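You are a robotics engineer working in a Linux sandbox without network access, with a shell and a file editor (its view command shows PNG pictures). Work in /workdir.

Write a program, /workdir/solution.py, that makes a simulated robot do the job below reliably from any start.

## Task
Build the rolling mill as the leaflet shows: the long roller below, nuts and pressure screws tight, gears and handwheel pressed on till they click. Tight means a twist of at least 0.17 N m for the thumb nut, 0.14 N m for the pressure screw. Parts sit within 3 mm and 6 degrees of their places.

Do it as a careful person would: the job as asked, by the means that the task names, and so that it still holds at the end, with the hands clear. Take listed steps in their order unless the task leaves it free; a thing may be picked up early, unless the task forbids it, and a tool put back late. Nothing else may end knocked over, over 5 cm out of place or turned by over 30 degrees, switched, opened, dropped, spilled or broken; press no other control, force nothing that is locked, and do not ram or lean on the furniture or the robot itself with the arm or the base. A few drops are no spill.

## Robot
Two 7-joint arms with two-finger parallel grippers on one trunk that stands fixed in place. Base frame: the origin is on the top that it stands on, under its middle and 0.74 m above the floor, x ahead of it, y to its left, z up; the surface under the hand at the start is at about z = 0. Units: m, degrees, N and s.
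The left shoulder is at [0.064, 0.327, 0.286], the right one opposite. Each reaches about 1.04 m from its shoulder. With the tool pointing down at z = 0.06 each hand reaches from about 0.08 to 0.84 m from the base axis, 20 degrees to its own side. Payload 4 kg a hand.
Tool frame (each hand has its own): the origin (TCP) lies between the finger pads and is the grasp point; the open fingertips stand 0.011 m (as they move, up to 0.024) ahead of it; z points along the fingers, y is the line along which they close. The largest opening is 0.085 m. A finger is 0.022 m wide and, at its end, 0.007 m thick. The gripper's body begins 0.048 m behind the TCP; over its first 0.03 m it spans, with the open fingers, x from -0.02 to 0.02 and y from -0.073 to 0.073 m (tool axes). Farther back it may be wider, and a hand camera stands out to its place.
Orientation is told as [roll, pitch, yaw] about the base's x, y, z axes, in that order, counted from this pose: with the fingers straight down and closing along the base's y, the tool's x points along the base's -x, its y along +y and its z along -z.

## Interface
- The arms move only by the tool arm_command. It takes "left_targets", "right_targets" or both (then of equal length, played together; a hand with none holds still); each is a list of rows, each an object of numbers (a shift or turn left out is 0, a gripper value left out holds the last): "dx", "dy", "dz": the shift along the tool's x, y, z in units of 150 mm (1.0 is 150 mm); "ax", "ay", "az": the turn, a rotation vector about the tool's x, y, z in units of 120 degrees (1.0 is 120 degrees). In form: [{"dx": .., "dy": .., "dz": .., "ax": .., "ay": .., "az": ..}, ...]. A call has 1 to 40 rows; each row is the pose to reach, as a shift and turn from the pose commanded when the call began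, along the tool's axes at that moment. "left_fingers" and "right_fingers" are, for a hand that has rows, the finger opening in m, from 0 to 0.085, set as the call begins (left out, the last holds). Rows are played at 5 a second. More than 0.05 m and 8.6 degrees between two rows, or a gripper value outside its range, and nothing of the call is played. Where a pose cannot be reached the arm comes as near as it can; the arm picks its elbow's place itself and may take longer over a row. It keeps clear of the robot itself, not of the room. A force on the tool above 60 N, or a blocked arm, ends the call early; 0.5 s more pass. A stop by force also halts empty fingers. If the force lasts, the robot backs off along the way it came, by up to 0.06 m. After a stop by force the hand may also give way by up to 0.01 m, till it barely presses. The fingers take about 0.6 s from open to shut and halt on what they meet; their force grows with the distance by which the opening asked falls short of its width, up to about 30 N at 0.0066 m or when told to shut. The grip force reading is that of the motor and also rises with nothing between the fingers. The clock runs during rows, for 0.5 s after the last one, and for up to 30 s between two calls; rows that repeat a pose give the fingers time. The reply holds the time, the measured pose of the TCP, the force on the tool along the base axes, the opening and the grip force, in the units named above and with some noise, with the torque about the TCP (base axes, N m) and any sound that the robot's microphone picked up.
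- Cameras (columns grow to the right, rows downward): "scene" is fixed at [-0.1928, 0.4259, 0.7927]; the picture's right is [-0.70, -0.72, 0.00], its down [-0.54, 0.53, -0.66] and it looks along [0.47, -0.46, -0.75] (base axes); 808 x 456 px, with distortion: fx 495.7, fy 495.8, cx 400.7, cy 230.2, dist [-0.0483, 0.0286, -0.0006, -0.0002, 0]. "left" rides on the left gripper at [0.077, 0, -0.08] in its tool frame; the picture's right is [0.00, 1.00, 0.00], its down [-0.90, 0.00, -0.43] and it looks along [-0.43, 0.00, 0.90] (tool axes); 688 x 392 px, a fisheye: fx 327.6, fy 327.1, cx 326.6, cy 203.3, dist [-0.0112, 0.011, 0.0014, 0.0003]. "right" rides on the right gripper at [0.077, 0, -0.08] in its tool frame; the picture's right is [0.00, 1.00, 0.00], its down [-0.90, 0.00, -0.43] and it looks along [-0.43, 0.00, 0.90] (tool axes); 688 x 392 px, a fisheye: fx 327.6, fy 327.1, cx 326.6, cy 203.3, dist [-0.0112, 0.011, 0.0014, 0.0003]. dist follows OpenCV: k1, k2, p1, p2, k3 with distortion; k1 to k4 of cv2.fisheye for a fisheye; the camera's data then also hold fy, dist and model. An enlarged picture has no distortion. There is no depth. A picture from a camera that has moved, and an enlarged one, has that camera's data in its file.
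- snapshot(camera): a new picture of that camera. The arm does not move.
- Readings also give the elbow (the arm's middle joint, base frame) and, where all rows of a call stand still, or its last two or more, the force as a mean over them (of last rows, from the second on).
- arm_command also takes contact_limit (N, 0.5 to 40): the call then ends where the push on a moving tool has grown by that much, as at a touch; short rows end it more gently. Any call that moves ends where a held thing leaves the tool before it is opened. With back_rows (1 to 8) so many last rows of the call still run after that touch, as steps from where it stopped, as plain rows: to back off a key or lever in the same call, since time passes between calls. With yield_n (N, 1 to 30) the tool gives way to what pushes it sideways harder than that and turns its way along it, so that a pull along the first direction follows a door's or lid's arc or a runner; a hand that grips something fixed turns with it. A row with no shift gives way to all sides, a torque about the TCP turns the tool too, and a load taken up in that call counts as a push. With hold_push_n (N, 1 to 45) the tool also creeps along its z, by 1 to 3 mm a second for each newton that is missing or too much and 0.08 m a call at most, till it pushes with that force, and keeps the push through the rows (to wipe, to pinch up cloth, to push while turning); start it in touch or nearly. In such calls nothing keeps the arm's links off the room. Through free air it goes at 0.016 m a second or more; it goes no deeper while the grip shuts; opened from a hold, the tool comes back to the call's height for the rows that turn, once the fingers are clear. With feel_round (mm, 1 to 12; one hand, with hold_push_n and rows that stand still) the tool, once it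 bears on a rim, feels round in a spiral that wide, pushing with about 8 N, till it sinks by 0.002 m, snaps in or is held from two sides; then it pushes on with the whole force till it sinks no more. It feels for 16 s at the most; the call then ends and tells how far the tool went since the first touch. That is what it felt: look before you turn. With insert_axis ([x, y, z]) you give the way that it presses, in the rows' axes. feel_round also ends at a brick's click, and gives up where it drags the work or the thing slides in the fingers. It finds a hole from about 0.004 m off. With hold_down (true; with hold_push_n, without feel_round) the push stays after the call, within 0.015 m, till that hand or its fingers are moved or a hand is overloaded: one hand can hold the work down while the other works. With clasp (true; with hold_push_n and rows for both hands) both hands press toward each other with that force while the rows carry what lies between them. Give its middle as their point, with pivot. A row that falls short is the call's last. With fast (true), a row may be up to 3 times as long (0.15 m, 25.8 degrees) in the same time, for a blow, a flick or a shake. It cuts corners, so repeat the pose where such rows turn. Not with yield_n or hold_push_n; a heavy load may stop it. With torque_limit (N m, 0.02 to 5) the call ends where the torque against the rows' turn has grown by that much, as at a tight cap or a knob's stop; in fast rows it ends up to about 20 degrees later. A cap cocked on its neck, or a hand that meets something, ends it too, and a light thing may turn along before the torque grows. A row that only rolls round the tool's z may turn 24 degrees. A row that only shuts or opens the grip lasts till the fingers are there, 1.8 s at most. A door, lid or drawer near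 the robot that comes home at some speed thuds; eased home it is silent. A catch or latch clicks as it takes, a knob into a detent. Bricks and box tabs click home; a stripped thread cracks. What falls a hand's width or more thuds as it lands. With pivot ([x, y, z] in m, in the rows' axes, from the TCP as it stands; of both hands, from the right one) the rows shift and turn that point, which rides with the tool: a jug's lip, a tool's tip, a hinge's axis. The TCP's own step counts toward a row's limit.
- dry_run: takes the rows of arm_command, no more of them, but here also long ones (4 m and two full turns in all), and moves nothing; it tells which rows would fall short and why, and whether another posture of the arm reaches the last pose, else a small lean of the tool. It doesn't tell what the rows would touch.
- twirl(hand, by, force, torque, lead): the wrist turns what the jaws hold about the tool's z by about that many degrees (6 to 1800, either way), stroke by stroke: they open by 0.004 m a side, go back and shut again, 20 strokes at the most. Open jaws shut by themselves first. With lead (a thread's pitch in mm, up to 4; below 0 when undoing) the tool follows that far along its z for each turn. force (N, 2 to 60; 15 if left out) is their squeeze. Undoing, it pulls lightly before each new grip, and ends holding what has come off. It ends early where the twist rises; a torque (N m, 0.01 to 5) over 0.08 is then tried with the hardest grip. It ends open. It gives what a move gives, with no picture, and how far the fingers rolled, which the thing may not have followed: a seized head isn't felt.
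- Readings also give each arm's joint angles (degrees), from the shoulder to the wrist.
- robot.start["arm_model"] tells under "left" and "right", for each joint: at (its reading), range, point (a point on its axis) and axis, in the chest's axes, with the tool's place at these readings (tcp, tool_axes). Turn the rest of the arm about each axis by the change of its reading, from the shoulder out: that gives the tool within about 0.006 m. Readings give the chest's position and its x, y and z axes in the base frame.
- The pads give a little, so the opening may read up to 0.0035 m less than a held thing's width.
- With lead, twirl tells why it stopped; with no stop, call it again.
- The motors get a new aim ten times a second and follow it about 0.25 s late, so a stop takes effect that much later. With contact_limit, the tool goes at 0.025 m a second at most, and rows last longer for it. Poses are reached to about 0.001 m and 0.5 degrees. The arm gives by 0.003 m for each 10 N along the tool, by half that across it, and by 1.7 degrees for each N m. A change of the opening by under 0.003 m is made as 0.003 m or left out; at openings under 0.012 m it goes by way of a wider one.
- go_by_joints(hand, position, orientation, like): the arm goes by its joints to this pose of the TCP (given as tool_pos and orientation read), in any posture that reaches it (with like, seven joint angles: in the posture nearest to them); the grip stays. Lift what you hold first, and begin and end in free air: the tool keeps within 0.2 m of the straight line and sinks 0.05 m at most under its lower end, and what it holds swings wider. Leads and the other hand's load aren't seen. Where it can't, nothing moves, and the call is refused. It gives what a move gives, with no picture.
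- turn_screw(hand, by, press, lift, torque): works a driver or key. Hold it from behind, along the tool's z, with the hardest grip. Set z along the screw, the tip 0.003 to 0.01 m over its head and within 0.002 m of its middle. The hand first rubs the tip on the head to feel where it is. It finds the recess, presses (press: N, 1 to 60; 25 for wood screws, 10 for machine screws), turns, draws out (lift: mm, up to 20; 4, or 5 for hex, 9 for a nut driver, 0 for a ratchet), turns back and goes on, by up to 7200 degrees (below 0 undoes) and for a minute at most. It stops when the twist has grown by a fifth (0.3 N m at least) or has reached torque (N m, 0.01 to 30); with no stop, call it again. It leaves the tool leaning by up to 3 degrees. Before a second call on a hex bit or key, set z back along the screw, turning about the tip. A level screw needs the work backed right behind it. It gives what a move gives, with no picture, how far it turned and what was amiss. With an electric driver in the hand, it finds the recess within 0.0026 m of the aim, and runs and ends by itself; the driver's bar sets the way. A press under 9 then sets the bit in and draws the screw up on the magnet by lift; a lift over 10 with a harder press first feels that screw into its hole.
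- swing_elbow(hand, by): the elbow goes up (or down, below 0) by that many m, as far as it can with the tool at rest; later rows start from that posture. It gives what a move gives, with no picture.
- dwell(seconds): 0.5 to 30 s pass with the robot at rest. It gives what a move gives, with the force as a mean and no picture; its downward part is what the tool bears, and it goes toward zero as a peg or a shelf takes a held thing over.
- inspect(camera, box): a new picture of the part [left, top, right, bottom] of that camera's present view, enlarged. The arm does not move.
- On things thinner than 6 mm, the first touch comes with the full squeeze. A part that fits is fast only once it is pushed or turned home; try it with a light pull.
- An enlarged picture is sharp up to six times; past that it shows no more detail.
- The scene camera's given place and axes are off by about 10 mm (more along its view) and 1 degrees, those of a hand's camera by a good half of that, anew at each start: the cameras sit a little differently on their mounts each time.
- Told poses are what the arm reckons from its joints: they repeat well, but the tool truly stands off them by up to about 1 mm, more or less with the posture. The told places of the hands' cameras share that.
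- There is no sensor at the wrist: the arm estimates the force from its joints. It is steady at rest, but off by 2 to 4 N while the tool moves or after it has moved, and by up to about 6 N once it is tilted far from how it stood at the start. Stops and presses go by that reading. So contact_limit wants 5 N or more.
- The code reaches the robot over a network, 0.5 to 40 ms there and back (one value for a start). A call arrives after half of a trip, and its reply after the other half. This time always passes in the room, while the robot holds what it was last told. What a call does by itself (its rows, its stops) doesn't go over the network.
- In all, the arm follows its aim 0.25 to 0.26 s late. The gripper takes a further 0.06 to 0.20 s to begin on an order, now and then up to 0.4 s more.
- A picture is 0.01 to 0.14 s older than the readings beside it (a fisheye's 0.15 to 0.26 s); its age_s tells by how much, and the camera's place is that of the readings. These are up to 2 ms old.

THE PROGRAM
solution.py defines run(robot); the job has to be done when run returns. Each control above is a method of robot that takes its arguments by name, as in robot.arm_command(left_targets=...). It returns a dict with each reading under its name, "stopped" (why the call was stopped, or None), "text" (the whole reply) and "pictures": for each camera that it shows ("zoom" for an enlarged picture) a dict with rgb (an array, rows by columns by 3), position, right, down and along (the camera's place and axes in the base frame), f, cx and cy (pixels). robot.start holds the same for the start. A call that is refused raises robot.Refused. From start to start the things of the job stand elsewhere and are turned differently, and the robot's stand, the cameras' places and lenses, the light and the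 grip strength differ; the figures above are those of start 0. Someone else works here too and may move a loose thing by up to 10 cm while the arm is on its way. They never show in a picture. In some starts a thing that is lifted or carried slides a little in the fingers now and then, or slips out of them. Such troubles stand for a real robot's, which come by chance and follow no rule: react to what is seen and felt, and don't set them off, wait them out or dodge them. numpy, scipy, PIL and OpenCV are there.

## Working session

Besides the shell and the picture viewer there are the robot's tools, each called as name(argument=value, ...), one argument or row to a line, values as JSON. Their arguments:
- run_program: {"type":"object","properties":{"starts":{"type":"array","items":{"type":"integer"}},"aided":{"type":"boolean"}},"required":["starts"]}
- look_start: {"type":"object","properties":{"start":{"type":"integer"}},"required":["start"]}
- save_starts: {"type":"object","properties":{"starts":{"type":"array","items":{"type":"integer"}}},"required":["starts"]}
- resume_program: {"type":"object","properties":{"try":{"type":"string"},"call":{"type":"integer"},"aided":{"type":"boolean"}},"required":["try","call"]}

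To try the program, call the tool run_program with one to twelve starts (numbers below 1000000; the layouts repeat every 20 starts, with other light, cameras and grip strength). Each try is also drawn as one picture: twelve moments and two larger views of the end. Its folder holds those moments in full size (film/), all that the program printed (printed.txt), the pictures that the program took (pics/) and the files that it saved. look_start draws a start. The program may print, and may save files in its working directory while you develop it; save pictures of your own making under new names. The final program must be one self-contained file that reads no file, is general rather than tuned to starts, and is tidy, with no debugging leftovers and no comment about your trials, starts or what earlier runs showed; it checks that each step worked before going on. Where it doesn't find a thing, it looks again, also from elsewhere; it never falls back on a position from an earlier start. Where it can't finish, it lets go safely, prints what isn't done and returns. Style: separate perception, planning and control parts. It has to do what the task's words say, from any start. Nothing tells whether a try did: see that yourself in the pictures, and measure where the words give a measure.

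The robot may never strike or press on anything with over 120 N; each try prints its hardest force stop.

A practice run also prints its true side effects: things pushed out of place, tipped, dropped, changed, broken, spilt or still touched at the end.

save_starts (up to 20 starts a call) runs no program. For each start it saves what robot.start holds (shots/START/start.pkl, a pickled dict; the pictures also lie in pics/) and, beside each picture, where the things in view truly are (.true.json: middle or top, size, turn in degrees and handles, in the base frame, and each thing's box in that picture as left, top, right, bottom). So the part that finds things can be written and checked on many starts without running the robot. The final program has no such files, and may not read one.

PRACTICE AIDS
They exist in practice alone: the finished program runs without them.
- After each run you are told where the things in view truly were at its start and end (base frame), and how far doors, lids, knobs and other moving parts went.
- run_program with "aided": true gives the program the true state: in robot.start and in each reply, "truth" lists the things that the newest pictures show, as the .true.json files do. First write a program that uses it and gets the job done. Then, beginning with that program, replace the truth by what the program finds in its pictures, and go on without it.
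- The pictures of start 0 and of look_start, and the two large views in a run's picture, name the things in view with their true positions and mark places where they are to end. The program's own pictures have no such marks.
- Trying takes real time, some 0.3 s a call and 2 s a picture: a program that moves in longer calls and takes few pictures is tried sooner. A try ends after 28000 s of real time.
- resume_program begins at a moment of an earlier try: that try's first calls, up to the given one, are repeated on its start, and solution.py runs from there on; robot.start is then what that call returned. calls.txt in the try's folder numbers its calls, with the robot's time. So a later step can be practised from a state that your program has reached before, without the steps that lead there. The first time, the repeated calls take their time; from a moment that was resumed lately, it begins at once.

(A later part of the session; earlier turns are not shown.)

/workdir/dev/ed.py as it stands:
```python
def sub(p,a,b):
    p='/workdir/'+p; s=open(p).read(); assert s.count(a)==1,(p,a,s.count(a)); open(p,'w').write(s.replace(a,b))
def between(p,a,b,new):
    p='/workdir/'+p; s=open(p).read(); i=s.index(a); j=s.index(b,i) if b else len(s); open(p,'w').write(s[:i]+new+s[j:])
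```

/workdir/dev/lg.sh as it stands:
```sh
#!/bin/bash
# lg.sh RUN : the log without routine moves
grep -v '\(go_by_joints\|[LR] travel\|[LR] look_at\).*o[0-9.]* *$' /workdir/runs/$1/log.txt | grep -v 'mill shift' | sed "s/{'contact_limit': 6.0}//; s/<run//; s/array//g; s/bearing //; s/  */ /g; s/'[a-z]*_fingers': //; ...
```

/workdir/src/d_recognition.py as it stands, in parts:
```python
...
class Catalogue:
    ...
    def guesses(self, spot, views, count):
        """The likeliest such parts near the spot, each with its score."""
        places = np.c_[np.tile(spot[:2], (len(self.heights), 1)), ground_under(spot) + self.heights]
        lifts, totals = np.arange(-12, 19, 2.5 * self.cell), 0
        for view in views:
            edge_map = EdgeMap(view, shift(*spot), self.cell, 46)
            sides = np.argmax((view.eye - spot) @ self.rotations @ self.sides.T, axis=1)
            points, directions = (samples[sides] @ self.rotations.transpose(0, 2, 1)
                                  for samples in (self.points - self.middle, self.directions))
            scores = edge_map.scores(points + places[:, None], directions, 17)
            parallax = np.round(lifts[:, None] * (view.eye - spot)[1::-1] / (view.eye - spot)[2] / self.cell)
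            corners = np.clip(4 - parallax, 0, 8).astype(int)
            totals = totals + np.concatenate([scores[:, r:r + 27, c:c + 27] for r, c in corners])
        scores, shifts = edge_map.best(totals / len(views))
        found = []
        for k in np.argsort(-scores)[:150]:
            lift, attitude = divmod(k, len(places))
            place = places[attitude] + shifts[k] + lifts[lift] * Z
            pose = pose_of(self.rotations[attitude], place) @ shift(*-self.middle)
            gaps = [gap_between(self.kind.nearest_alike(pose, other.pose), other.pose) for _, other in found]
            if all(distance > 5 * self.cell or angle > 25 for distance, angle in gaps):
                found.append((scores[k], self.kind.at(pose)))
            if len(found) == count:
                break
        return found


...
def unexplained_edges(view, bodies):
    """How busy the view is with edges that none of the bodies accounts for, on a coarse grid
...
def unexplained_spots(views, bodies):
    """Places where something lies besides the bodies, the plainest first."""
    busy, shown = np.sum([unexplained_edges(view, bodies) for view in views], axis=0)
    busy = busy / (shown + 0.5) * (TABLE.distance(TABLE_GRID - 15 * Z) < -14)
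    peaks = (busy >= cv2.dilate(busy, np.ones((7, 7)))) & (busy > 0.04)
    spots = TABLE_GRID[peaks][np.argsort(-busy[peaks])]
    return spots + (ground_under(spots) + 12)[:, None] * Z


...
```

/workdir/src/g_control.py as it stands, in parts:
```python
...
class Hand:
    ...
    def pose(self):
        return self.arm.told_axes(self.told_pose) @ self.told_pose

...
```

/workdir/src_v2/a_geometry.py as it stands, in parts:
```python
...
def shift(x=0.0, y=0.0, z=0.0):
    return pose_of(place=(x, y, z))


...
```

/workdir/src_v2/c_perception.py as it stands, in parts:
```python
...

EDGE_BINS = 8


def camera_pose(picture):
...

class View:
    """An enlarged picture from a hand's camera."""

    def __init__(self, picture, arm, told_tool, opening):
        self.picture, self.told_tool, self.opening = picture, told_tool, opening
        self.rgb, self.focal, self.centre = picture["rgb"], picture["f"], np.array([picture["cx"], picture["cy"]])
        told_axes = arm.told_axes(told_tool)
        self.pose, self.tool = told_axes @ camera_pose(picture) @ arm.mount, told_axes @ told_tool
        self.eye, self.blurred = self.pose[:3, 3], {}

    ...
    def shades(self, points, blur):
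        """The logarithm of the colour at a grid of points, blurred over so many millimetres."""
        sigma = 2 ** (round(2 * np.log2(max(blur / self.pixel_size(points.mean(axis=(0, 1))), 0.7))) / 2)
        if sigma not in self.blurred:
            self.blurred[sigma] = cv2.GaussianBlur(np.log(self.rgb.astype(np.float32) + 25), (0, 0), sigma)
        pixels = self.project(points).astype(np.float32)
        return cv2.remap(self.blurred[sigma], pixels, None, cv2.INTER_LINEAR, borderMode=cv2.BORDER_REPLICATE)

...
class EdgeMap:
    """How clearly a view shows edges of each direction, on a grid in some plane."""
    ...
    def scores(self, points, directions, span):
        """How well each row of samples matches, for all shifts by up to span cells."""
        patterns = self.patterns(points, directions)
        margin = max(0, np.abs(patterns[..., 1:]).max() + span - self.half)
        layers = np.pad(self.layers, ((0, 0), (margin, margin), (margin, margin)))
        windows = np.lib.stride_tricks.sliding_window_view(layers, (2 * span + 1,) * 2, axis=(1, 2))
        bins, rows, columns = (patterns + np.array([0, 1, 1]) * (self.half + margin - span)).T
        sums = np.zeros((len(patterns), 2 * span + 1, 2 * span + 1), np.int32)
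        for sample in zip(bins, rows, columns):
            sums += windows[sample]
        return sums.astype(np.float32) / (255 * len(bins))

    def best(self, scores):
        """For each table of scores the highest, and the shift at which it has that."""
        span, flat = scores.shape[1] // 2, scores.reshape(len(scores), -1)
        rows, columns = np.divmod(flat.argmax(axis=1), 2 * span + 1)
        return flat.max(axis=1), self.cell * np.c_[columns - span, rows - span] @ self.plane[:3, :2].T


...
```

run_program(
  starts=[0,1,2,4,5,7,9,10,12,13,14,17],
)

```text
start 0: the program did not end by itself; ended at 183 s after 102 calls; force stops 0; side effects: none; picture: runs/026_start0/film.png
truly, at the start (base frame, m): short bearing block middle [0.128, 0.174, 0.007], turned -6.0 degrees; tall bearing block middle [0.231, 0.079, 0.027], turned 124.0 degrees; short bearing block middle [0.23, 0.222, 0.019], turned -90.0 degrees; short bearing block middle [0.312, 0.274, 0.019], turned 59.0 degrees; tall bearing block middle [0.353, 0.054, 0.027], turned -171.0 degrees; short bearing block middle [0.292, 0.222, 0.019], turned -90.0 degrees; long roller middle [0.38, 0.158, 0.027], turned 180.0 degrees; short roller middle [0.4, -0.254, 0.027], turned 180.0 degrees; top bridge middle [0.323, -0.248, 0.027], turned -90.0 degrees; brass gear middle [0.245, -0.224, 0.027], turned 180.0 degrees; black gear middle [0.245, -0.279, 0.027], turned 180.0 degrees; handwheel middle [0.245, -0.34, 0.05], turned 180.0 degrees; thumb nut middle [0.165, -0.1, 0.008], turned -178.0 degrees; pressure screw middle [0.121, -0.241, 0.011], turned -139.0 degrees; thumb nut middle [0.242, 0.147, 0.02], turned -123.0 degrees; pressure screw middle [0.198, 0.021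, 0.021], turned -154.0 degrees
truly, at the end (base frame, m): short bearing block middle [0.128, 0.174, 0.007], turned -6.0 degrees; tall bearing block middle [0.231, 0.079, 0.027], turned 124.0 degrees; short bearing block middle [0.23, 0.222, 0.019], turned -90.0 degrees; short bearing block middle [0.312, 0.274, 0.019], turned 59.0 degrees; tall bearing block middle [0.353, 0.054, 0.027], turned -171.0 degrees; short bearing block middle [0.292, 0.222, 0.019], turned -90.0 degrees; long roller middle [0.38, 0.158, 0.027], turned 180.0 degrees; short roller middle [0.4, -0.254, 0.027], turned 180.0 degrees; top bridge middle [0.323, -0.248, 0.027], turned -90.0 degrees; brass gear middle [0.245, -0.224, 0.027], turned 180.0 degrees; black gear middle [0.245, -0.279, 0.027], turned 180.0 degrees; handwheel middle [0.245, -0.34, 0.05], turned 180.0 degrees; thumb nut middle [0.165, -0.1, 0.008], turned -178.0 degrees; pressure screw middle [0.121, -0.241, 0.011], turned -139.0 degrees; thumb nut middle [0.242, 0.147, 0.02], turned -123.0 degrees; pressure screw middle [0.198, 0.021, 0.021], turned -154.0 degrees

start 1: the program ran to its end; ended at 2170 s after 715 calls; force stops 0; side effects: none; picture: runs/026_start1/film.png
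truly, at the start (base frame, m): short bearing block middle [0.232, -0.033, 0.019], turned 51.0 degrees; tall bearing block middle [0.122, 0.023, 0.015], turned 90.0 degrees; short bearing block middle [0.23, 0.172, 0.019], turned -90.0 degrees; short bearing block middle [0.306, 0.246, 0.013], turned 114.0 degrees; tall bearing block middle [0.32, 0.121, 0.027], turned -99.0 degrees; short bearing block middle [0.292, 0.172, 0.019], turned -90.0 degrees; long roller middle [0.38, 0.108, 0.027], turned 180.0 degrees; short roller middle [0.4, -0.304, 0.027], turned 180.0 degrees; top bridge middle [0.323, -0.298, 0.027], turned -90.0 degrees; brass gear middle [0.245, -0.274, 0.027], turned 180.0 degrees; black gear middle [0.245, -0.329, 0.027], turned 180.0 degrees; handwheel middle [0.245, -0.39, 0.05], turned 180.0 degrees; thumb nut middle [0.232, -0.177, 0.02], turned -167.0 degrees; pressure screw middle [0.19, -0.304, 0.02], turned 178.0 degrees; thumb nut middle [0.157, -0.214, 0.008], turned -7.0 degrees; pressure screw middle [0.128, 0.107, 0.01], turned 89.0 degrees
truly, at the end (base frame, m): short bearing block middle [0.325, -0.139, 0.053], turned -90.0 degrees; tall bearing block middle [0.325, -0.055, 0.075], turned 90.0 degrees; short bearing block middle [0.325, -0.055, 0.098], turned -90.0 degrees; short bearing block middle [0.325, -0.055, 0.053], turned -90.0 degrees; tall bearing block middle [0.325, -0.139, 0.075], turned -90.0 degrees; short bearing block middle [0.325, -0.139, 0.098], turned -90.0 degrees; long roller middle [0.325, -0.11, 0.06], turned 180.0 degrees; short roller middle [0.325, -0.102, 0.09], turned 180.0 degrees; top bridge middle [0.325, -0.097, 0.115], turned -90.0 degrees; brass gear middle [0.325, -0.157, 0.06],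 turned 15.0 degrees; black gear middle [0.325, -0.157, 0.09], turned 2.0 degrees; handwheel middle [0.325, -0.171, 0.06], turned 123.0 degrees; thumb nut middle [0.348, -0.139, 0.126], turned -79.0 degrees; pressure screw middle [0.325, -0.139, 0.133], turned -34.0 degrees; thumb nut middle [0.302, -0.055, 0.126], turned -68.0 degrees; pressure screw middle [0.325, -0.055, 0.133], turned -14.0 degrees
Trouble: the short bearing block is not between the fingers.
Trouble: the part has slipped from the fingers.
The rolling mill is built.

start 2: the program did not end by itself; ended at 185 s after 103 calls; force stops 0; side effects: none; picture: runs/026_start2/film.png
truly, at the start (base frame, m): short bearing block middle [0.191, 0.089, 0.019], turned 38.0 degrees; tall bearing block middle [0.217, -0.047, 0.027], turned -83.0 degrees; short bearing block middle [0.23, 0.222, 0.019], turned -90.0 degrees; short bearing block middle [0.177, 0.26, 0.013], turned -151.0 degrees; tall bearing block middle [0.295, 0.099, 0.027], turned -78.0 degrees; short bearing block middle [0.292, 0.222, 0.019], turned -90.0 degrees; long roller middle [0.38, 0.158, 0.027], turned 180.0 degrees; short roller middle [0.4, -0.254, 0.027], turned 180.0 degrees; top bridge middle [0.323, -0.248, 0.027], turned -90.0 degrees; brass gear middle [0.245, -0.224, 0.027], turned 180.0 degrees; black gear middle [0.245, -0.279, 0.027], turned 180.0 degrees; handwheel middle [0.245, -0.34, 0.05], turned 180.0 degrees; thumb nut middle [0.182, 0.0, 0.012], turned -29.0 degrees; pressure screw middle [0.115, -0.196, 0.011], turned 171.0 degrees; thumb nut middle [0.177, -0.17, 0.009], turned 16.0 degrees; pressure screw middle [0.151, -0.117, 0.011], turned -136.0 degrees
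truly, at the end (base frame, m): short bearing block middle [0.191, 0.089, 0.019], turned 38.0 degrees; tall bearing block middle [0.217, -0.047, 0.027], turned -83.0 degrees; short bearing block middle [0.23, 0.222, 0.019], turned -90.0 degrees; short bearing block middle [0.177, 0.26, 0.013], turned -151.0 degrees; tall bearing block middle [0.295, 0.099, 0.027], turned -78.0 degrees; short bearing block middle [0.292, 0.222, 0.019], turned -90.0 degrees; long roller middle [0.38, 0.158, 0.027], turned 180.0 degrees; short roller middle [0.4, -0.254, 0.027], turned 180.0 degrees; top bridge middle [0.323, -0.248, 0.027], turned -90.0 degrees; brass gear middle [0.245, -0.224, 0.027], turned 180.0 degrees; black gear middle [0.245, -0.279, 0.027], turned 180.0 degrees; handwheel middle [0.245, -0.34, 0.05], turned 180.0 degrees; thumb nut middle [0.182, 0.0, 0.012], turned -29.0 degrees; pressure screw middle [0.115, -0.196, 0.011], turned 171.0 degrees; thumb nut middle [0.177, -0.17, 0.009], turned 16.0 degrees; pressure screw middle [0.151, -0.117, 0.011], turned -136.0 degrees

start 4: the program did not end by itself; ended at 192 s after 104 calls; force stops 0; side effects: none; picture: runs/026_start4/film.png
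truly, at the start (base frame, m): short bearing block middle [0.231, -0.032, 0.019], turned -156.0 degrees; tall bearing block middle [0.157, 0.283, 0.011], turned 138.0 degrees; short bearing block middle [0.23, 0.322, 0.019], turned -90.0 degrees; short bearing block middle [0.28, 0.194, 0.019], turned -105.0 degrees; tall bearing block middle [0.388, 0.148, 0.027], turned 65.0 degrees; short bearing block middle [0.292, 0.322, 0.019], turned -90.0 degrees; long roller middle [0.38, 0.258, 0.027], turned 180.0 degrees; short roller middle [0.4, -0.154, 0.027], turned 180.0 degrees; top bridge middle [0.323, -0.148, 0.027], turned -90.0 degrees; brass gear middle [0.245, -0.124, 0.027], turned 180.0 degrees; black gear middle [0.245, -0.179, 0.027], turned 180.0 degrees; handwheel middle [0.245, -0.24, 0.05], turned 180.0 degrees; thumb nut middle [0.22, -0.087, 0.02], turned 75.0 degrees; pressure screw middle [0.156, 0.186, 0.01], turned 156.0 degrees; thumb nut middle [0.146, -0.158, 0.008], turned -85.0 degrees; pressure screw middle [0.142, -0.084, 0.011], turned 144.0 degrees
truly, at the end (base frame, m): short bearing block middle [0.231, -0.032, 0.019], turned -156.0 degrees; tall bearing block middle [0.157, 0.283, 0.011], turned 138.0 degrees; short bearing block middle [0.23, 0.322, 0.019], turned -90.0 degrees; short bearing block middle [0.28, 0.194, 0.019], turned -105.0 degrees; tall bearing block middle [0.388, 0.148, 0.027], turned 65.0 degrees; short bearing block middle [0.292, 0.322, 0.019], turned -90.0 degrees; long roller middle [0.38, 0.258, 0.027], turned 180.0 degrees; short roller middle [0.4, -0.154, 0.027], turned 180.0 degrees; top bridge middle [0.323, -0.148, 0.027], turned -90.0 degrees; brass gear middle [0.245, -0.124, 0.027],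 turned 180.0 degrees; black gear middle [0.245, -0.179, 0.027], turned 180.0 degrees; handwheel middle [0.245, -0.24, 0.05], turned 180.0 degrees; thumb nut middle [0.22, -0.087, 0.02], turned 75.0 degrees; pressure screw middle [0.156, 0.186, 0.01], turned 156.0 degrees; thumb nut middle [0.146, -0.158, 0.008], turned -85.0 degrees; pressure screw middle [0.142, -0.084, 0.011], turned 144.0 degrees

start 5: the program ran to its end; ended at 2002 s after 735 calls; force stops 0; side effects: none; picture: runs/026_start5/film.png
truly, at the start (base frame, m): short bearing block middle [0.117, 0.042, 0.007], turned -109.0 degrees; tall bearing block middle [0.231, 0.006, 0.027], turned -93.0 degrees; short bearing block middle [0.23, 0.172, 0.019], turned -90.0 degrees; short bearing block middle [0.372, 0.223, 0.019], turned 83.0 degrees; tall bearing block middle [0.428, 0.206, 0.027], turned 17.0 degrees; short bearing block middle [0.292, 0.172, 0.019], turned -90.0 degrees; long roller middle [0.38, 0.108, 0.027], turned 180.0 degrees; short roller middle [0.4, -0.304, 0.027], turned 180.0 degrees; top bridge middle [0.323, -0.298, 0.027], turned -90.0 degrees; brass gear middle [0.245, -0.274, 0.027], turned 180.0 degrees; black gear middle [0.245, -0.329, 0.027], turned 180.0 degrees; handwheel middle [0.245, -0.39, 0.05], turned -180.0 degrees; thumb nut middle [0.169, -0.059, 0.008], turned 53.0 degrees; pressure screw middle [0.148, -0.346, 0.011], turned 81.0 degrees; thumb nut middle [0.166, -0.256, 0.008], turned -74.0 degrees; pressure screw middle [0.195, -0.116, 0.02], turned -165.0 degrees
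truly, at the end (base frame, m): short bearing block middle [0.325, -0.056, 0.053], turned -90.0 degrees; tall bearing block middle [0.325, -0.056, 0.075], turned -90.0 degrees; short bearing block middle [0.325, -0.056, 0.098], turned -90.0 degrees; short bearing block middle [0.325, -0.14, 0.053], turned 90.0 degrees; tall bearing block middle [0.325, -0.14, 0.075], turned 90.0 degrees; short bearing block middle [0.325, -0.14, 0.098], turned -90.0 degrees; long roller middle [0.325, -0.112, 0.06], turned 180.0 degrees; short roller middle [0.325, -0.103, 0.09], turned 180.0 degrees; top bridge middle [0.325, -0.098, 0.115], turned -90.0 degrees; brass gear middle [0.245, -0.273, 0.027], turned 180.0 degrees; black gear middle [0.245, -0.328, 0.027], turned 180.0 degrees; handwheel middle [0.245, -0.39, 0.05], turned 180.0 degrees; thumb nut middle [0.348, -0.14, 0.126], turned -168.0 degrees; pressure screw middle [0.148, -0.346, 0.011], turned 81.0 degrees; thumb nut middle [0.302, -0.056, 0.126], turned -158.0 degrees; pressure screw middle [0.325, -0.14, 0.133], turned -145.0 degrees
Trouble: the tall bearing block does not lie as it did.
Trouble: no pressure screw is found that a hand could bring.
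Not done: pressure screw, brass gear, black gear, handwheel.

start 7: the program ran to its end; ended at 2593 s after 897 calls; force stops 0; side effects: none; picture: runs/026_start7/film.png
truly, at the start (base frame, m): short bearing block middle [0.224, 0.158, 0.019], turned 165.0 degrees; tall bearing block middle [0.164, 0.239, 0.015], turned -142.0 degrees; short bearing block middle [0.23, 0.272, 0.019], turned -90.0 degrees; short bearing block middle [0.27, 0.097, 0.019], turned 16.0 degrees; tall bearing block middle [0.179, 0.323, 0.022], turned -41.0 degrees; short bearing block middle [0.292, 0.272, 0.019], turned -90.0 degrees; long roller middle [0.38, 0.208, 0.027], turned 180.0 degrees; short roller middle [0.4, -0.204, 0.027], turned 180.0 degrees; top bridge middle [0.323, -0.198, 0.027], turned -90.0 degrees; brass gear middle [0.245, -0.174, 0.027], turned 180.0 degrees; black gear middle [0.245, -0.229, 0.027], turned 180.0 degrees; handwheel middle [0.245, -0.29, 0.05], turned 180.0 degrees; thumb nut middle [0.138, -0.191, 0.008], turned -112.0 degrees; pressure screw middle [0.154, -0.095, 0.011], turned -93.0 degrees; thumb nut middle [0.242, 0.027, 0.02], turned 10.0 degrees; pressure screw middle [0.161, -0.248, 0.011], turned -108.0 degrees
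truly, at the end (base frame, m): short bearing block middle [0.325, -0.038, 0.053], turned -90.0 degrees; tall bearing block middle [0.325, -0.039, 0.075], turned 90.0 degrees; short bearing block middle [0.325, -0.039, 0.098], turned 90.0 degrees; short bearing block middle [0.325, 0.046, 0.053], turned -90.0 degrees; tall bearing block middle [0.325, 0.046, 0.075], turned 90.0 degrees; short bearing block middle [0.325, 0.046, 0.098], turned -90.0 degrees; long roller middle [0.325, -0.01, 0.06], turned 180.0 degrees; short roller middle [0.325, -0.002, 0.09], turned 180.0 degrees; top bridge middle [0.325, 0.003, 0.115], turned -90.0 degrees; brass gear middle [0.325, -0.056, 0.06], turned 176.0 degrees; black gear middle [0.325, -0.056, 0.09], turned 6.0 degrees; handwheel middle [0.325, -0.071, 0.06], turned -180.0 degrees; thumb nut middle [0.302, 0.045, 0.126], turned 28.0 degrees; pressure screw middle [0.325, -0.039, 0.133], turned -4.0 degrees; thumb nut middle [0.348, -0.039, 0.126], turned 0.0 degrees; pressure screw middle [0.325, 0.045, 0.133], turned 157.0 degrees
Trouble: the fingers met something at the tall bearing block.
Trouble: the fingers met something at the tall bearing block.
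Trouble: the fingers met something at the tall bearing block.
Trouble: the fingers met something at the tall bearing block.
Trouble: the fingers met something at the tall bearing block.
Trouble: the fingers met something at the tall bearing block.
Trouble: the fingers met something at the tall bearing block.
The rolling mill is built.

start 9: the program ran to its end; ended at 2024 s after 767 calls; force stops 0; side effects: none; picture: runs/026_start9/film.png
truly, at the start (base frame, m): short bearing block middle [0.126, 0.096, 0.014], turned -58.0 degrees; tall bearing block middle [0.071, 0.08, 0.015], turned 81.0 degrees; short bearing block middle [0.18, 0.222, 0.019], turned -90.0 degrees; short bearing block middle [0.295, 0.291, 0.015], turned 52.0 degrees; tall bearing block middle [0.234, 0.051, 0.027], turned 146.0 degrees; short bearing block middle [0.242, 0.222, 0.019], turned -90.0 degrees; long roller middle [0.33, 0.158, 0.027], turned 180.0 degrees; short roller middle [0.35, -0.254, 0.027], turned 180.0 degrees; top bridge middle [0.273, -0.248, 0.027], turned -90.0 degrees; brass gear middle [0.195, -0.224, 0.027], turned 180.0 degrees; black gear middle [0.195, -0.279, 0.027], turned 180.0 degrees; handwheel middle [0.195, -0.34, 0.05], turned 180.0 degrees; thumb nut middle [0.11, -0.241, 0.008], turned 69.0 degrees; pressure screw middle [0.122, -0.199, 0.017], turned -161.0 degrees; thumb nut middle [0.196, -0.151, 0.02], turned 15.0 degrees; pressure screw middle [0.165, 0.024, 0.023], turned 143.0 degrees
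truly, at the end (base frame, m): short bearing block middle [0.275, -0.006, 0.053], turned -90.0 degrees; tall bearing block middle [0.275, -0.006, 0.075], turned -90.0 degrees; short bearing block middle [0.275, -0.006, 0.098], turned -90.0 degrees; short bearing block middle [0.275, -0.09, 0.053], turned -90.0 degrees; tall bearing block middle [0.274, -0.09, 0.075], turned -90.0 degrees; short bearing block middle [0.274, -0.09, 0.098], turned -90.0 degrees; long roller middle [0.275, -0.062, 0.06], turned 180.0 degrees; short roller middle [0.275, -0.054, 0.09], turned 180.0 degrees; top bridge middle [0.275, -0.048, 0.115], turned -90.0 degrees; brass gear middle [0.195, -0.223, 0.027], turned 180.0 degrees; black gear middle [0.195, -0.278, 0.027], turned 180.0 degrees; handwheel middle [0.195, -0.34, 0.05], turned 180.0 degrees; thumb nut middle [0.252, -0.006, 0.126], turned -127.0 degrees; pressure screw middle [0.095, -0.256, 0.011], turned 179.0 degrees; thumb nut middle [0.298, -0.09, 0.126], turned 82.0 degrees; pressure screw middle [0.275, -0.09, 0.133], turned 132.0 degrees
Trouble: the pressure screw does not lie as it did.
Trouble: no pressure screw is found that a hand could bring.
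Not done: pressure screw, brass gear, black gear, handwheel.

start 10: the program ran to its end; ended at 2320 s after 802 calls; force stops 0; side effects: none; picture: runs/026_start10/film.png
truly, at the start (base frame, m): short bearing block middle [0.101, 0.155, 0.007], turned 40.0 degrees; tall bearing block middle [0.179, 0.159, 0.027], turned 142.0 degrees; short bearing block middle [0.18, 0.272, 0.019], turned -90.0 degrees; short bearing block middle [0.26, 0.17, 0.019], turned -167.0 degrees; tall bearing block middle [0.393, 0.256, 0.022], turned -93.0 degrees; short bearing block middle [0.242, 0.272, 0.019], turned -90.0 degrees; long roller middle [0.33, 0.208, 0.027], turned 180.0 degrees; short roller middle [0.35, -0.204, 0.027], turned 180.0 degrees; top bridge middle [0.273, -0.198, 0.027], turned -90.0 degrees; brass gear middle [0.195, -0.174, 0.027], turned 180.0 degrees; black gear middle [0.195, -0.229, 0.027], turned 180.0 degrees; handwheel middle [0.195, -0.29, 0.05], turned 180.0 degrees; thumb nut middle [0.108, -0.055, 0.008], turned 151.0 degrees; pressure screw middle [0.102, 0.233, 0.011], turned -7.0 degrees; thumb nut middle [0.107, -0.212, 0.008], turned 10.0 degrees; pressure screw middle [0.17, 0.051, 0.023], turned 175.0 degrees
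truly, at the end (base frame, m): short bearing block middle [0.275, -0.039, 0.053], turned 90.0 degrees; tall bearing block middle [0.275, -0.039, 0.075], turned -90.0 degrees; short bearing block middle [0.275, 0.045, 0.098], turned 90.0 degrees; short bearing block middle [0.275, 0.045, 0.053], turned -90.0 degrees; tall bearing block middle [0.275, 0.045, 0.075], turned 90.0 degrees; short bearing block middle [0.275, -0.039, 0.098], turned -90.0 degrees; long roller middle [0.275, -0.01, 0.06], turned 180.0 degrees; short roller middle [0.275, -0.002, 0.09], turned 180.0 degrees; top bridge middle [0.275, 0.003, 0.115], turned -90.0 degrees; brass gear middle [0.275, -0.057, 0.06], turned 174.0 degrees; black gear middle [0.274, -0.057, 0.09], turned 178.0 degrees; handwheel middle [0.275, -0.071, 0.06], turned 180.0 degrees; thumb nut middle [0.298, -0.039, 0.126], turned 104.0 degrees; pressure screw middle [0.275, -0.039, 0.133], turned -16.0 degrees; thumb nut middle [0.252, 0.045, 0.126], turned 97.0 degrees; pressure screw middle [0.275, 0.045, 0.133], turned 116.0 degrees
Trouble: the part has slipped from the fingers.
The rolling mill is built.

start 12: the program ran to its end; ended at 2486 s after 860 calls; force stops 0; side effects: none; picture: runs/026_start12/film.png
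truly, at the start (base frame, m): short bearing block middle [0.255, 0.154, 0.019], turned 167.0 degrees; tall bearing block middle [0.167, 0.213, 0.015], turned 104.0 degrees; short bearing block middle [0.23, 0.322, 0.019], turned -90.0 degrees; short bearing block middle [0.336, 0.321, 0.019], turned 1.0 degrees; tall bearing block middle [0.332, 0.266, 0.027], turned 144.0 degrees; short bearing block middle [0.292, 0.322, 0.019], turned -90.0 degrees; long roller middle [0.38, 0.258, 0.027], turned 180.0 degrees; short roller middle [0.4, -0.154, 0.027], turned 180.0 degrees; top bridge middle [0.323, -0.148, 0.027], turned -90.0 degrees; brass gear middle [0.245, -0.124, 0.027], turned 180.0 degrees; black gear middle [0.245, -0.179, 0.027], turned 180.0 degrees; handwheel middle [0.245, -0.24, 0.05], turned 180.0 degrees; thumb nut middle [0.177, 0.139, 0.008], turned -132.0 degrees; pressure screw middle [0.246, -0.04, 0.023], turned -168.0 degrees; thumb nut middle [0.174, 0.032, 0.012], turned 92.0 degrees; pressure screw middle [0.173, -0.101, 0.011], turned -60.0 degrees
truly, at the end (base frame, m): short bearing block middle [0.325, 0.011, 0.053], turned -90.0 degrees; tall bearing block middle [0.325, 0.095, 0.075], turned 90.0 degrees; short bearing block middle [0.325, 0.095, 0.098], turned -90.0 degrees; short bearing block middle [0.325, 0.095, 0.053], turned -90.0 degrees; tall bearing block middle [0.325, 0.011, 0.075], turned 90.0 degrees; short bearing block middle [0.325, 0.011, 0.098], turned 90.0 degrees; long roller middle [0.325, 0.04, 0.06], turned 180.0 degrees; short roller middle [0.325, 0.048, 0.09], turned 180.0 degrees; top bridge middle [0.325, 0.053, 0.115], turned -90.0 degrees; brass gear middle [0.325, -0.007, 0.06], turned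 17.0 degrees; black gear middle [0.325, -0.007, 0.09], turned 5.0 degrees; handwheel middle [0.325, -0.021, 0.06], turned -180.0 degrees; thumb nut middle [0.348, 0.011, 0.126], turned -155.0 degrees; pressure screw middle [0.325, 0.011, 0.133], turned 83.0 degrees; thumb nut middle [0.302, 0.095, 0.126], turned -29.0 degrees; pressure screw middle [0.325, 0.095, 0.133], turned 126.0 degrees
Trouble: the part has slipped from the fingers.
Trouble: the pressure screw does not lie as it did.
The rolling mill is built.

start 13: the program did not end by itself; ended at 181 s after 102 calls; force stops 0; side effects: none; picture: runs/026_start13/film.png
truly, at the start (base frame, m): short bearing block middle [0.167, -0.207, 0.007], turned 161.0 degrees; tall bearing block middle [0.159, -0.08, 0.011], turned 6.0 degrees; short bearing block middle [0.23, 0.222, 0.019], turned -90.0 degrees; short bearing block middle [0.278, 0.052, 0.019], turned 39.0 degrees; tall bearing block middle [0.311, -0.142, 0.027], turned -162.0 degrees; short bearing block middle [0.292, 0.222, 0.019], turned -90.0 degrees; long roller middle [0.38, 0.158, 0.027], turned 180.0 degrees; short roller middle [0.4, -0.254, 0.027], turned 180.0 degrees; top bridge middle [0.323, -0.248, 0.027], turned -90.0 degrees; brass gear middle [0.245, -0.224, 0.027], turned 180.0 degrees; black gear middle [0.245, -0.279, 0.027], turned 180.0 degrees; handwheel middle [0.245, -0.34, 0.05], turned 180.0 degrees; thumb nut middle [0.242, -0.097, 0.02], turned -179.0 degrees; pressure screw middle [0.191, -0.269, 0.019], turned -164.0 degrees; thumb nut middle [0.154, 0.09, 0.008], turned -68.0 degrees; pressure screw middle [0.132, 0.21, 0.011], turned 159.0 degrees
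truly, at the end (base frame, m): short bearing block middle [0.167, -0.207, 0.007], turned 161.0 degrees; tall bearing block middle [0.159, -0.08, 0.011], turned 6.0 degrees; short bearing block middle [0.23, 0.222, 0.019], turned -90.0 degrees; short bearing block middle [0.278, 0.052, 0.019], turned 39.0 degrees; tall bearing block middle [0.311, -0.142, 0.027], turned -162.0 degrees; short bearing block middle [0.292, 0.222, 0.019], turned -90.0 degrees; long roller middle [0.38, 0.158, 0.027], turned 180.0 degrees; short roller middle [0.4, -0.254, 0.027], turned 180.0 degrees; top bridge middle [0.323, -0.248, 0.027], turned -90.0 degrees; brass gear middle [0.245, -0.224, 0.027], turned 180.0 degrees; black gear middle [0.245, -0.279, 0.027], turned 180.0 degrees; handwheel middle [0.245, -0.34, 0.05], turned 180.0 degrees; thumb nut middle [0.242, -0.097, 0.02], turned -179.0 degrees; pressure screw middle [0.191, -0.269, 0.019], turned -164.0 degrees; thumb nut middle [0.154, 0.09, 0.008], turned -68.0 degrees; pressure screw middle [0.132, 0.21, 0.011], turned 159.0 degrees

start 14: the program did not end by itself; ended at 188 s after 101 calls; force stops 0; side effects: none; picture: runs/026_start14/film.png
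truly, at the start (base frame, m): short bearing block middle [0.1, 0.234, 0.007], turned 4.0 degrees; tall bearing block middle [0.168, 0.251, 0.027], turned 82.0 degrees; short bearing block middle [0.18, 0.372, 0.019], turned -90.0 degrees; short bearing block middle [0.314, 0.411, 0.019], turned 12.0 degrees; tall bearing block middle [0.277, 0.008, 0.027], turned -9.0 degrees; short bearing block middle [0.242, 0.372, 0.019], turned -90.0 degrees; long roller middle [0.33, 0.308, 0.027], turned 180.0 degrees; short roller middle [0.35, -0.104, 0.027], turned 180.0 degrees; top bridge middle [0.273, -0.098, 0.027], turned -90.0 degrees; brass gear middle [0.195, -0.074, 0.027], turned 180.0 degrees; black gear middle [0.195, -0.129, 0.027], turned 180.0 degrees; handwheel middle [0.195, -0.19, 0.05], turned 180.0 degrees; thumb nut middle [0.2, 0.01, 0.02], turned 126.0 degrees; pressure screw middle [0.102, 0.16, 0.011], turned 159.0 degrees; thumb nut middle [0.143, -0.022, 0.02], turned 94.0 degrees; pressure screw middle [0.102, -0.095, 0.011], turned -79.0 degrees
truly, at the end (base frame, m): short bearing block middle [0.1, 0.234, 0.007], turned 4.0 degrees; tall bearing block middle [0.168, 0.251, 0.027], turned 82.0 degrees; short bearing block middle [0.18, 0.372, 0.019], turned -90.0 degrees; short bearing block middle [0.314, 0.411, 0.019], turned 12.0 degrees; tall bearing block middle [0.277, 0.008, 0.027], turned -9.0 degrees; short bearing block middle [0.242, 0.372, 0.019], turned -90.0 degrees; long roller middle [0.33, 0.308, 0.027], turned 180.0 degrees; short roller middle [0.35, -0.104, 0.027], turned 180.0 degrees; top bridge middle [0.273, -0.098, 0.027], turned -90.0 degrees; brass gear middle [0.195, -0.074, 0.027], turned 180.0 degrees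; black gear middle [0.195, -0.129, 0.027], turned 180.0 degrees; handwheel middle [0.195, -0.19, 0.05], turned 180.0 degrees; thumb nut middle [0.2, 0.01, 0.02], turned 126.0 degrees; pressure screw middle [0.102, 0.16, 0.011], turned 159.0 degrees; thumb nut middle [0.143, -0.022, 0.02], turned 94.0 degrees; pressure screw middle [0.102, -0.095, 0.011], turned -79.0 degrees

start 17: the program ran to its end; ended at 2558 s after 895 calls; force stops 0; side effects: none; picture: runs/026_start17/film.png
truly, at the start (base frame, m): short bearing block middle [0.182, 0.034, 0.016], turned 41.0 degrees; tall bearing block middle [0.146, 0.114, 0.015], turned -90.0 degrees; short bearing block middle [0.23, 0.172, 0.019], turned -90.0 degrees; short bearing block middle [0.306, -0.007, 0.019], turned -46.0 degrees; tall bearing block middle [0.429, 0.124, 0.027], turned -4.0 degrees; short bearing block middle [0.292, 0.172, 0.019], turned -90.0 degrees; long roller middle [0.38, 0.108, 0.027], turned 180.0 degrees; short roller middle [0.4, -0.304, 0.027], turned 180.0 degrees; top bridge middle [0.323, -0.298, 0.027], turned -90.0 degrees; brass gear middle [0.245, -0.274, 0.027], turned 180.0 degrees; black gear middle [0.245, -0.329, 0.027], turned 180.0 degrees; handwheel middle [0.245, -0.39, 0.05], turned 180.0 degrees; thumb nut middle [0.124, 0.064, 0.008], turned 80.0 degrees; pressure screw middle [0.169, -0.121, 0.015], turned 162.0 degrees; thumb nut middle [0.143, -0.208, 0.008], turned -127.0 degrees; pressure screw middle [0.172, -0.03, 0.016], turned 170.0 degrees
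truly, at the end (base frame, m): short bearing block middle [0.325, -0.055, 0.053], turned -90.0 degrees; tall bearing block middle [0.325, -0.139, 0.075], turned 90.0 degrees; short bearing block middle [0.325, -0.139, 0.098], turned -90.0 degrees; short bearing block middle [0.325, -0.139, 0.053], turned -90.0 degrees; tall bearing block middle [0.325, -0.055, 0.075], turned 90.0 degrees; short bearing block middle [0.325, -0.055, 0.098], turned -90.0 degrees; long roller middle [0.325, -0.11, 0.06], turned 180.0 degrees; short roller middle [0.325, -0.102, 0.09], turned 180.0 degrees; top bridge middle [0.324, -0.097, 0.115], turned -90.0 degrees; brass gear middle [0.325, -0.156, 0.06], turned 5.0 degrees; black gear middle [0.325, -0.156, 0.09], turned -180.0 degrees; handwheel middle [0.325, -0.171, 0.06], turned 179.0 degrees; thumb nut middle [0.348, -0.139, 0.126], turned 113.0 degrees; pressure screw middle [0.324, -0.055, 0.133], turned 4.0 degrees; thumb nut middle [0.302, -0.055, 0.126], turned -161.0 degrees; pressure screw middle [0.324, -0.139, 0.133], turned 155.0 degrees
Trouble: the part has slipped from the fingers.
Trouble: the part has slipped from the fingers.
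The rolling mill is built.
```

```bash
cd /workdir; for s in 0 2 14; do cat runs/026_start$s/printed.txt | tail -3; tail -2 runs/026_start$s/log.txt | cut -c1-150; done; free -m; cat /sys/fs/cgroup/memory.max /sys/fs/cgroup/memory.peak /sys/fs/cgroup/memory.events 2>/dev/null; dmesg 2>/dev/null | tail -3; df -h /workdir | tail -1; du -sh runs; grep CHECKPOINT runs/026_start1/log.txt | sed -n '1p;$p'
```

```text
followed black gear 4 ('0.72', array([-1.19,  0.76, -1.16]), array([ 0.69, -0.  , -0.97]))
followed handwheel 4 ('0.60', array([-0.74,  0.04,  0.84]), array([ 0.18, -0.  , -0.09]))
followed black gear 4 ('0.72', array([ 0.11, -0.1 , -0.28]), array([-0.08, -0.  , -0.01]))
followed handwheel 4 ('0.61', array([ 0.23, -0.17,  0.56]), array([0.18, 0.  , 0.01]))
followed black gear 4 ('0.70', array([-0.71,  0.21, -0.01]), array([-1.28, -0.  , -0.86]))
followed handwheel 4 ('0.57', array([0.64, 0.23, 0.97]), array([0.29, 0.  , 0.56]))
               total        used        free      shared  buff/cache   available
Mem:            3984         350        3365          13         497        3634
Swap:              0           0           0
/dev/vda        252G  4.5G   77G   6% /
3.0G	runs
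CHECKPOINT 0 call 103 cpu 61 05:01:55
CHECKPOINT 15 call 684 cpu 163 05:22:33
```

```bash
cd /workdir/dev; python - <<'E'
from ed import *
C='src/c_perception.py'; D='src/d_recognition.py'
sub(C,"self.eye, self.blurred = self.pose[:3, 3], {}","self.eye = self.pose[:3, 3]")
sub(C,'''        if sigma not in self.blurred:
            self.blurred[sigma] = cv2.GaussianBlur(np.log(self.rgb.astype(np.float32) + 25), (0, 0), sigma)
''','')
sub(C,"self.blurred[sigma], pixels","blurred_shades(self, sigma), pixels")
sub(C,'''class View:
''','''@lru_cache(maxsize=8)
def blurred_shades(view, sigma):
    return cv2.GaussianBlur(cv2.LUT(view.rgb, SHADES), (0, 0), sigma)


class View:
''')
sub(C,"EDGE_BINS = 8\n","EDGE_BINS = 8\nSHADES = np.log(np.arange(256, dtype=np.float32) + 25)\n")
sub(C,'''        """How well each row of samples matches, for all shifts by up to span cells."""''','''        """How well each row of samples matches, up to 255, for all shifts by up to span cells."""''')
sub(C,"        return sums.astype(np.float32) / (255 * len(bins))\n","        sums //= len(bins)\n        return sums.astype(np.int16)\n")
sub(C,'''        """For each table of scores the highest, and the shift at which it has that."""''','''        """For each table of scores the highest, counted up to 1, and the shift at which it has that."""''')
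sub(C,"return flat.max(axis=1), self.cell","return flat.max(axis=1) / 255, self.cell")
between(D,"        lifts, totals = ","        found = []",'''        lifts, layers = np.arange(-12, 19, 2.5 * self.cell), []
        for view in views:
            edge_map = EdgeMap(view, shift(*spot), self.cell, 46)
            sides = np.argmax((view.eye - spot) @ self.rotations @ self.sides.T, axis=1)
            points, directions = (samples[sides] @ self.rotations.transpose(0, 2, 1)
                                  for samples in (self.points - self.middle, self.directions))
            scores = edge_map.scores(points + places[:, None], directions, 17)
            parallax = np.round(lifts[:, None] * (view.eye - spot)[1::-1] / (view.eye - spot)[2] / self.cell)
            layers.append([scores[:, r:r + 27, c:c + 27] for r, c in np.clip(4 - parallax, 0, 8).astype(int)])
        scores, shifts = map(np.concatenate, zip(*(edge_map.best(sum(layer)) for layer in zip(*layers))))
''')
sub(D,"found.append((scores[k], ","found.append((scores[k] / len(views), ")
E
sed -i 's/,sum(len(v.blurred) for v in views)//' w6.py; time OMP_NUM_THREADS=1 python w6.py
```

```text
libs (89, 89)
import (106, 112)
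views (132, 132) (688, 688, 3)
followed (160, 160)
followed (187, 187)
followed (188, 188)
followed (194, 193)
followed (199, 199)
followed (199, 199)
unexplained_spots (245, 264)
candidates_at (235, 276)
candidates_at (233, 278)
candidates_at (239, 282)
candidates_at (236, 283)
candidates_at (224, 283)
candidates_at (213, 283)
candidates_at (213, 283)
candidates_at (218, 283)
candidates_at (219, 283)
candidates_at (219, 283)
unexplained_spots (262, 283)
(262, 283)
lower bearing block (262, 283)
thumb nut (262, 283)
pressure screw (262, 283)
brass gear (262, 283)
real	0m45.117s
user	0m44.653s
sys	0m0.490s
```

```bash
cd /workdir/dev; python - <<'E'
from ed import *
sub('src/d_recognition.py',"np.sum([unexplained_edges(view, bodies) for view in views], axis=0)","sum(np.array(unexplained_edges(view, bodies)) for view in views)")
E
for s in 5 9; do echo == $s; ./lg.sh 026_start$s 250 | sed -n '/CHECKPOINT 1[12]/,$p' | grep 'PLAN\|PRINT\|found\|followed pressure\|CHECK' | tail -22; done; ./lg.sh 026_start7 170 | sed -n '/CHECKPOINT 4/,/CHECKPOINT 5/p' | grep 'PLAN\|PRINT\|found\|followed tall\|STOP' | head -50
```

```text
== 5
CHECKPOINT 11 call 498 cpu 134 05:14:30
PLAN pressure screw 2s -> free place c2.3 w30 lean 10/14 drop 1 from [-130. -17. 20.] grip [21.5 0. 19.55]
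followed pressure screw 2 ('0.70', ([-0.5 , 0.69, -0.89]), ([-0.22, 1.19, -0.86]))
followed pressure screw 2 ('0.62', ([-0.56, -0.93, 0.84]), ([-0. , -0. , 0.01]))
PLAN pressure screw 3s -> cup c5.8 w30 lean 30/44 drop 1 from [-61. 159. 22.] grip [-15.2 0. 31.76]
followed pressure screw 2 ('0.63', ([0.34, 0.51, 0.74]), ([-0.02, -0.02, 0.11]))
followed pressure screw 2 ('0.81', ([-0.37, -0.89, 1.66]), ([ 0.14, 0.03, -0. ]))
PLAN pressure screw 1s -> pressure screw c0.1 w30 lean 0/0 drop 0 from [-108. 27. 43.] grip [-0. 0. 38.05]
followed pressure screw 2 ('0.79', ([ 0.62, 1.35, -1.65]), ([ 2.44, -0.67, -0. ]))
followed pressure screw 2 ('0.76', ([-0.15, -0.32, -0.25]), ([0.07, 0.06, 0. ]))
CHECKPOINT 12 call 584 cpu 146 05:17:42
PLAN pressure screw 1s None
found 2s 16 views; of {'pressure screw': 1} [('pressur', [-176.0, -249.0, 10.0], 75, 0.69)]
PLAN pressure screw 1s None
found 2s 16 views; of {'pressure screw': 1} [('pressur', [-176.0, -249.0, 9.0], 75, 0.71)]
PLAN pressure screw 1s None
found 3s 16 views; of {'pressure screw': 1} [('pressur', [-177.0, -249.0, 9.0], 74, 0.68)]
PLAN pressure screw 1s None
PRINT Trouble: no pressure screw is found that a hand could bring.
PRINT Not done: pressure screw, brass gear, black gear, handwheel.
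== 9
found 1s 2 views; of {'pressure screw': 1} [('pressur', [-179.0, -208.0, 11.0], 75, 0.74)]
PLAN pressure screw 1s -> free place c3.9 w30 lean 21/14 drop 1 from [-110. 72. 22.] grip [21.5 0. 19.55]
followed pressure screw 2 ('0.61', ([-2.87, -3.72, -0.36]), ([ 1.33, -1.08, -6.38]))
followed pressure screw 2 None
followed pressure screw 5 None
found 2s 3 views; of {'pressure screw': 1} [('pressur', [-62.0, 164.0, 22.0], 75, 0.6)]
PLAN pressure screw 2s -> cup c3.8 w30 lean 29/44 drop 1 from [-62. 164. 22.] grip [15.2 0. 31.76]
followed pressure screw 2 ('0.64', ([-0.33, 0.46, -0.33]), ([ 0.34, 0.03, -1.28]))
followed pressure screw 2 ('0.75', ([-0.63, 0.27, 0.34]), ([-0.04, -0.54, 0. ]))
PLAN pressure screw 1s -> pressure screw c0.3 w30 lean 0/0 drop 0 from [-108. 28. 40.] grip [-0. 0. 38.05]
followed pressure screw 2 ('0.71', ([0.58, 0.4 , 1.76]), ([0.73, 0.03, 0.01]))
followed pressure screw 2 ('0.71', ([-0.06, -0.57, 0.56]), ([-0.19, 0.02, 0. ]))
CHECKPOINT 12 call 615 cpu 162 05:19:16
PLAN pressure screw 1s None
found 3s 16 views; of {'pressure screw': 1} [('pressur', [-180.0, -208.0, 10.0], 76, 0.71)]
PLAN pressure screw 1s None
found 3s 16 views; of {'pressure screw': 1} [('pressur', [-180.0, -208.0, 9.0], 76, 0.7)]
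PLAN pressure screw 1s None
found 7s 16 views; of {'pressure screw': 1} [('pressur', [-180.0, -208.0, 10.0], 76, 0.56)]
PLAN pressure screw 1s None
PRINT Trouble: no pressure screw is found that a hand could bring.
PRINT Not done: pressure screw, brass gear, black gear, handwheel.
PLAN middle block 2s -> free place c11.4 w33 lean 51/45 drop 1 from [-146. 320. 22.] grip [ 0. 0. 25.22]
followed tall block 2 ('0.84', ([ 0.31, -0.17, 0.33]), ([ 0.2 , -0.51, 0.42]))
 #257 548s L ease<pick_up at [-138.97 301.76 60.01] F[-2. -3. 0.] o41.2 STOP3 the force on the tool 
PRINT Trouble: the fingers met something at the tall block.
found 2s 3 views; of {'tall block': 1} [('tall be', [-146.0, 321.0, 22.0], 151, 0.82)]
PLAN middle block 4s -> free place c12.7 w33 lean 40/30 drop 1 from [-146. 321. 22.] grip [ 0. 0. 21.22]
followed tall block 2 ('0.83', ([0.6 , 0.49, 0.1 ]), ([0.38, 0.04, 0.15]))
 #281 606s R ease<pick_up at [-143.67 307.15 58.35] F[-1. -0. 2.] o42.0 STOP4 the force on the tool 
 #282 607s R ease<pick_up at [-143.17 307.05 58.25] F[-0. 0. 2.] o42.0 STOP5 the force on the tool 
PRINT Trouble: the fingers met something at the tall block.
found 2s 3 views; of {'tall block': 1} [('tall be', [-144.0, 324.0, 21.0], 29, 0.85)]
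PLAN middle block 2s -> free place c14.4 w33 lean 51/45 drop 1 from [-144. 324. 21.] grip [ 0. 0. 25.22]
followed tall block 2 ('0.79', ([-0.54, -0.49, 1.23]), ([ 0. , -0.39, 0.14]))
 #304 657s L ease<pick_up at [-135.98 305.66 60.21] F[-1. -3. 1.] o41.2 STOP3 the force on the tool 
PRINT Trouble: the fingers met something at the tall block.
found 2s 3 views; of {'tall block': 1} [('tall be', [-145.0, 323.0, 23.0], 29, 0.81)]
PLAN middle block 3s -> free place c14.4 w33 lean 51/44 drop 1 from [-145. 323. 23.] grip [ 0. 0. 25.22]
followed tall block 2 ('0.82', ([-0.01, 0.18, -0.63]), ([-0.01, -0.36, 0.36]))
 #326 706s L ease<pick_up at [-136.48 304.66 60.11] F[-1. -3. 3.] o41.2 STOP3 the force on the tool 
PRINT Trouble: the fingers met something at the tall block.
found 2s 3 views; of {'tall block': 1} [('tall be', [-145.0, 323.0, 22.0], 151, 0.8)]
PLAN middle block 3s -> free place c15.1 w33 lean 40/29 drop 1 from [-145. 323. 22.] grip [ 0. 0. 21.22]
followed tall block 2 ('0.84', ([0.9 , 0.7 , 0.16]), ([ 0.23, -0.31, 0.01]))
 #348 756s R ease<pick_up at [-142.69 310.82 59.93] F[-1. 1. 3.] o42.0 STOP4 the force on the tool 
 #349 757s R ease<pick_up at [-142.09 310.91 60.42] F[-1. 1. 2.] o41.6 STOP5 the force on the tool 
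PRINT Trouble: the fingers met something at the tall block.
found 2s 3 views; of {'tall block': 1} [('tall be', [-144.0, 326.0, 21.0], 29, 0.84)]
found 3s 16 views; of {'tall block': 1} [('tall be', [-144.0, 325.0, 22.0], 29, 0.81)]
PLAN middle block 2s -> free place c18.5 w33 lean 51/44 drop 1 from [-144. 325. 22.] grip [-0. 0. 25.22]
followed tall block 2 ('0.82', ([0.02, 0.2 , 0.71]), ([-0.16, -0.75, 0.36]))
 #421 916s L ease<pick_up at [-136.08 306.86 60.11] F[-1. -3. 0.] o41.2 STOP3 the force on the tool 
PRINT Trouble: the fingers met something at the tall block.
found 2s 3 views; of {'tall block': 1} [('tall be', [-145.0, 325.0, 23.0], 151, 0.81)]
PLAN middle block 4s -> free place c18.2 w33 lean 40/30 drop 1 from [-145. 325. 23.] grip [ 0. 0. 21.22]
followed tall block 2 ('0.81', ([ 0.59, 0.41, -0.47]), ([0.33, 0.08, 0.24]))
 #445 974s R ease<pick_up at [-141.49 311.21 59.12] F[1. 1. 1.] o42.0 STOP4 the force on the tool 
 #446 976s R ease<pick_up at [-141.59 311.8 57.22] F[1. 0. 2.] o42.4 STOP6 the force on the tool 
PRINT Trouble: the fingers met something at the tall block.
found 2s 3 views; of {'tall block': 1} [('tall be', [-144.0, 337.0, 18.0], 13, 0.86)]
PLAN middle block 1s -> middle bearing block c11.6 w22 lean 46/45 drop 3 from [-144. 337. 17.] grip [-0. 0. 29.04]
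followed tall block 2 ('0.88', ([-0.28, -0.2 , 0.55]), ([-0.3 , -0.27, -0.45]))
followed tall block 2 ('0.83', ([-0.21, 0.01, 1.61]), ([-0. , 0. , 0.1]))
```

```bash
cd /workdir; ls runs/026_start5/film | tail -4; python - <<'E'
import cv2,glob,numpy as np
ims=[cv2.imread(f'/workdir/runs/026_start{s}/film.png')[618:,:640] for s in (5,9)]
cv2.imwrite('/tmp/a.png',np.hstack(ims))
E
```

```text
08_1127s.png
09_1382s.png
10_1767s.png
11_2002s.png
```

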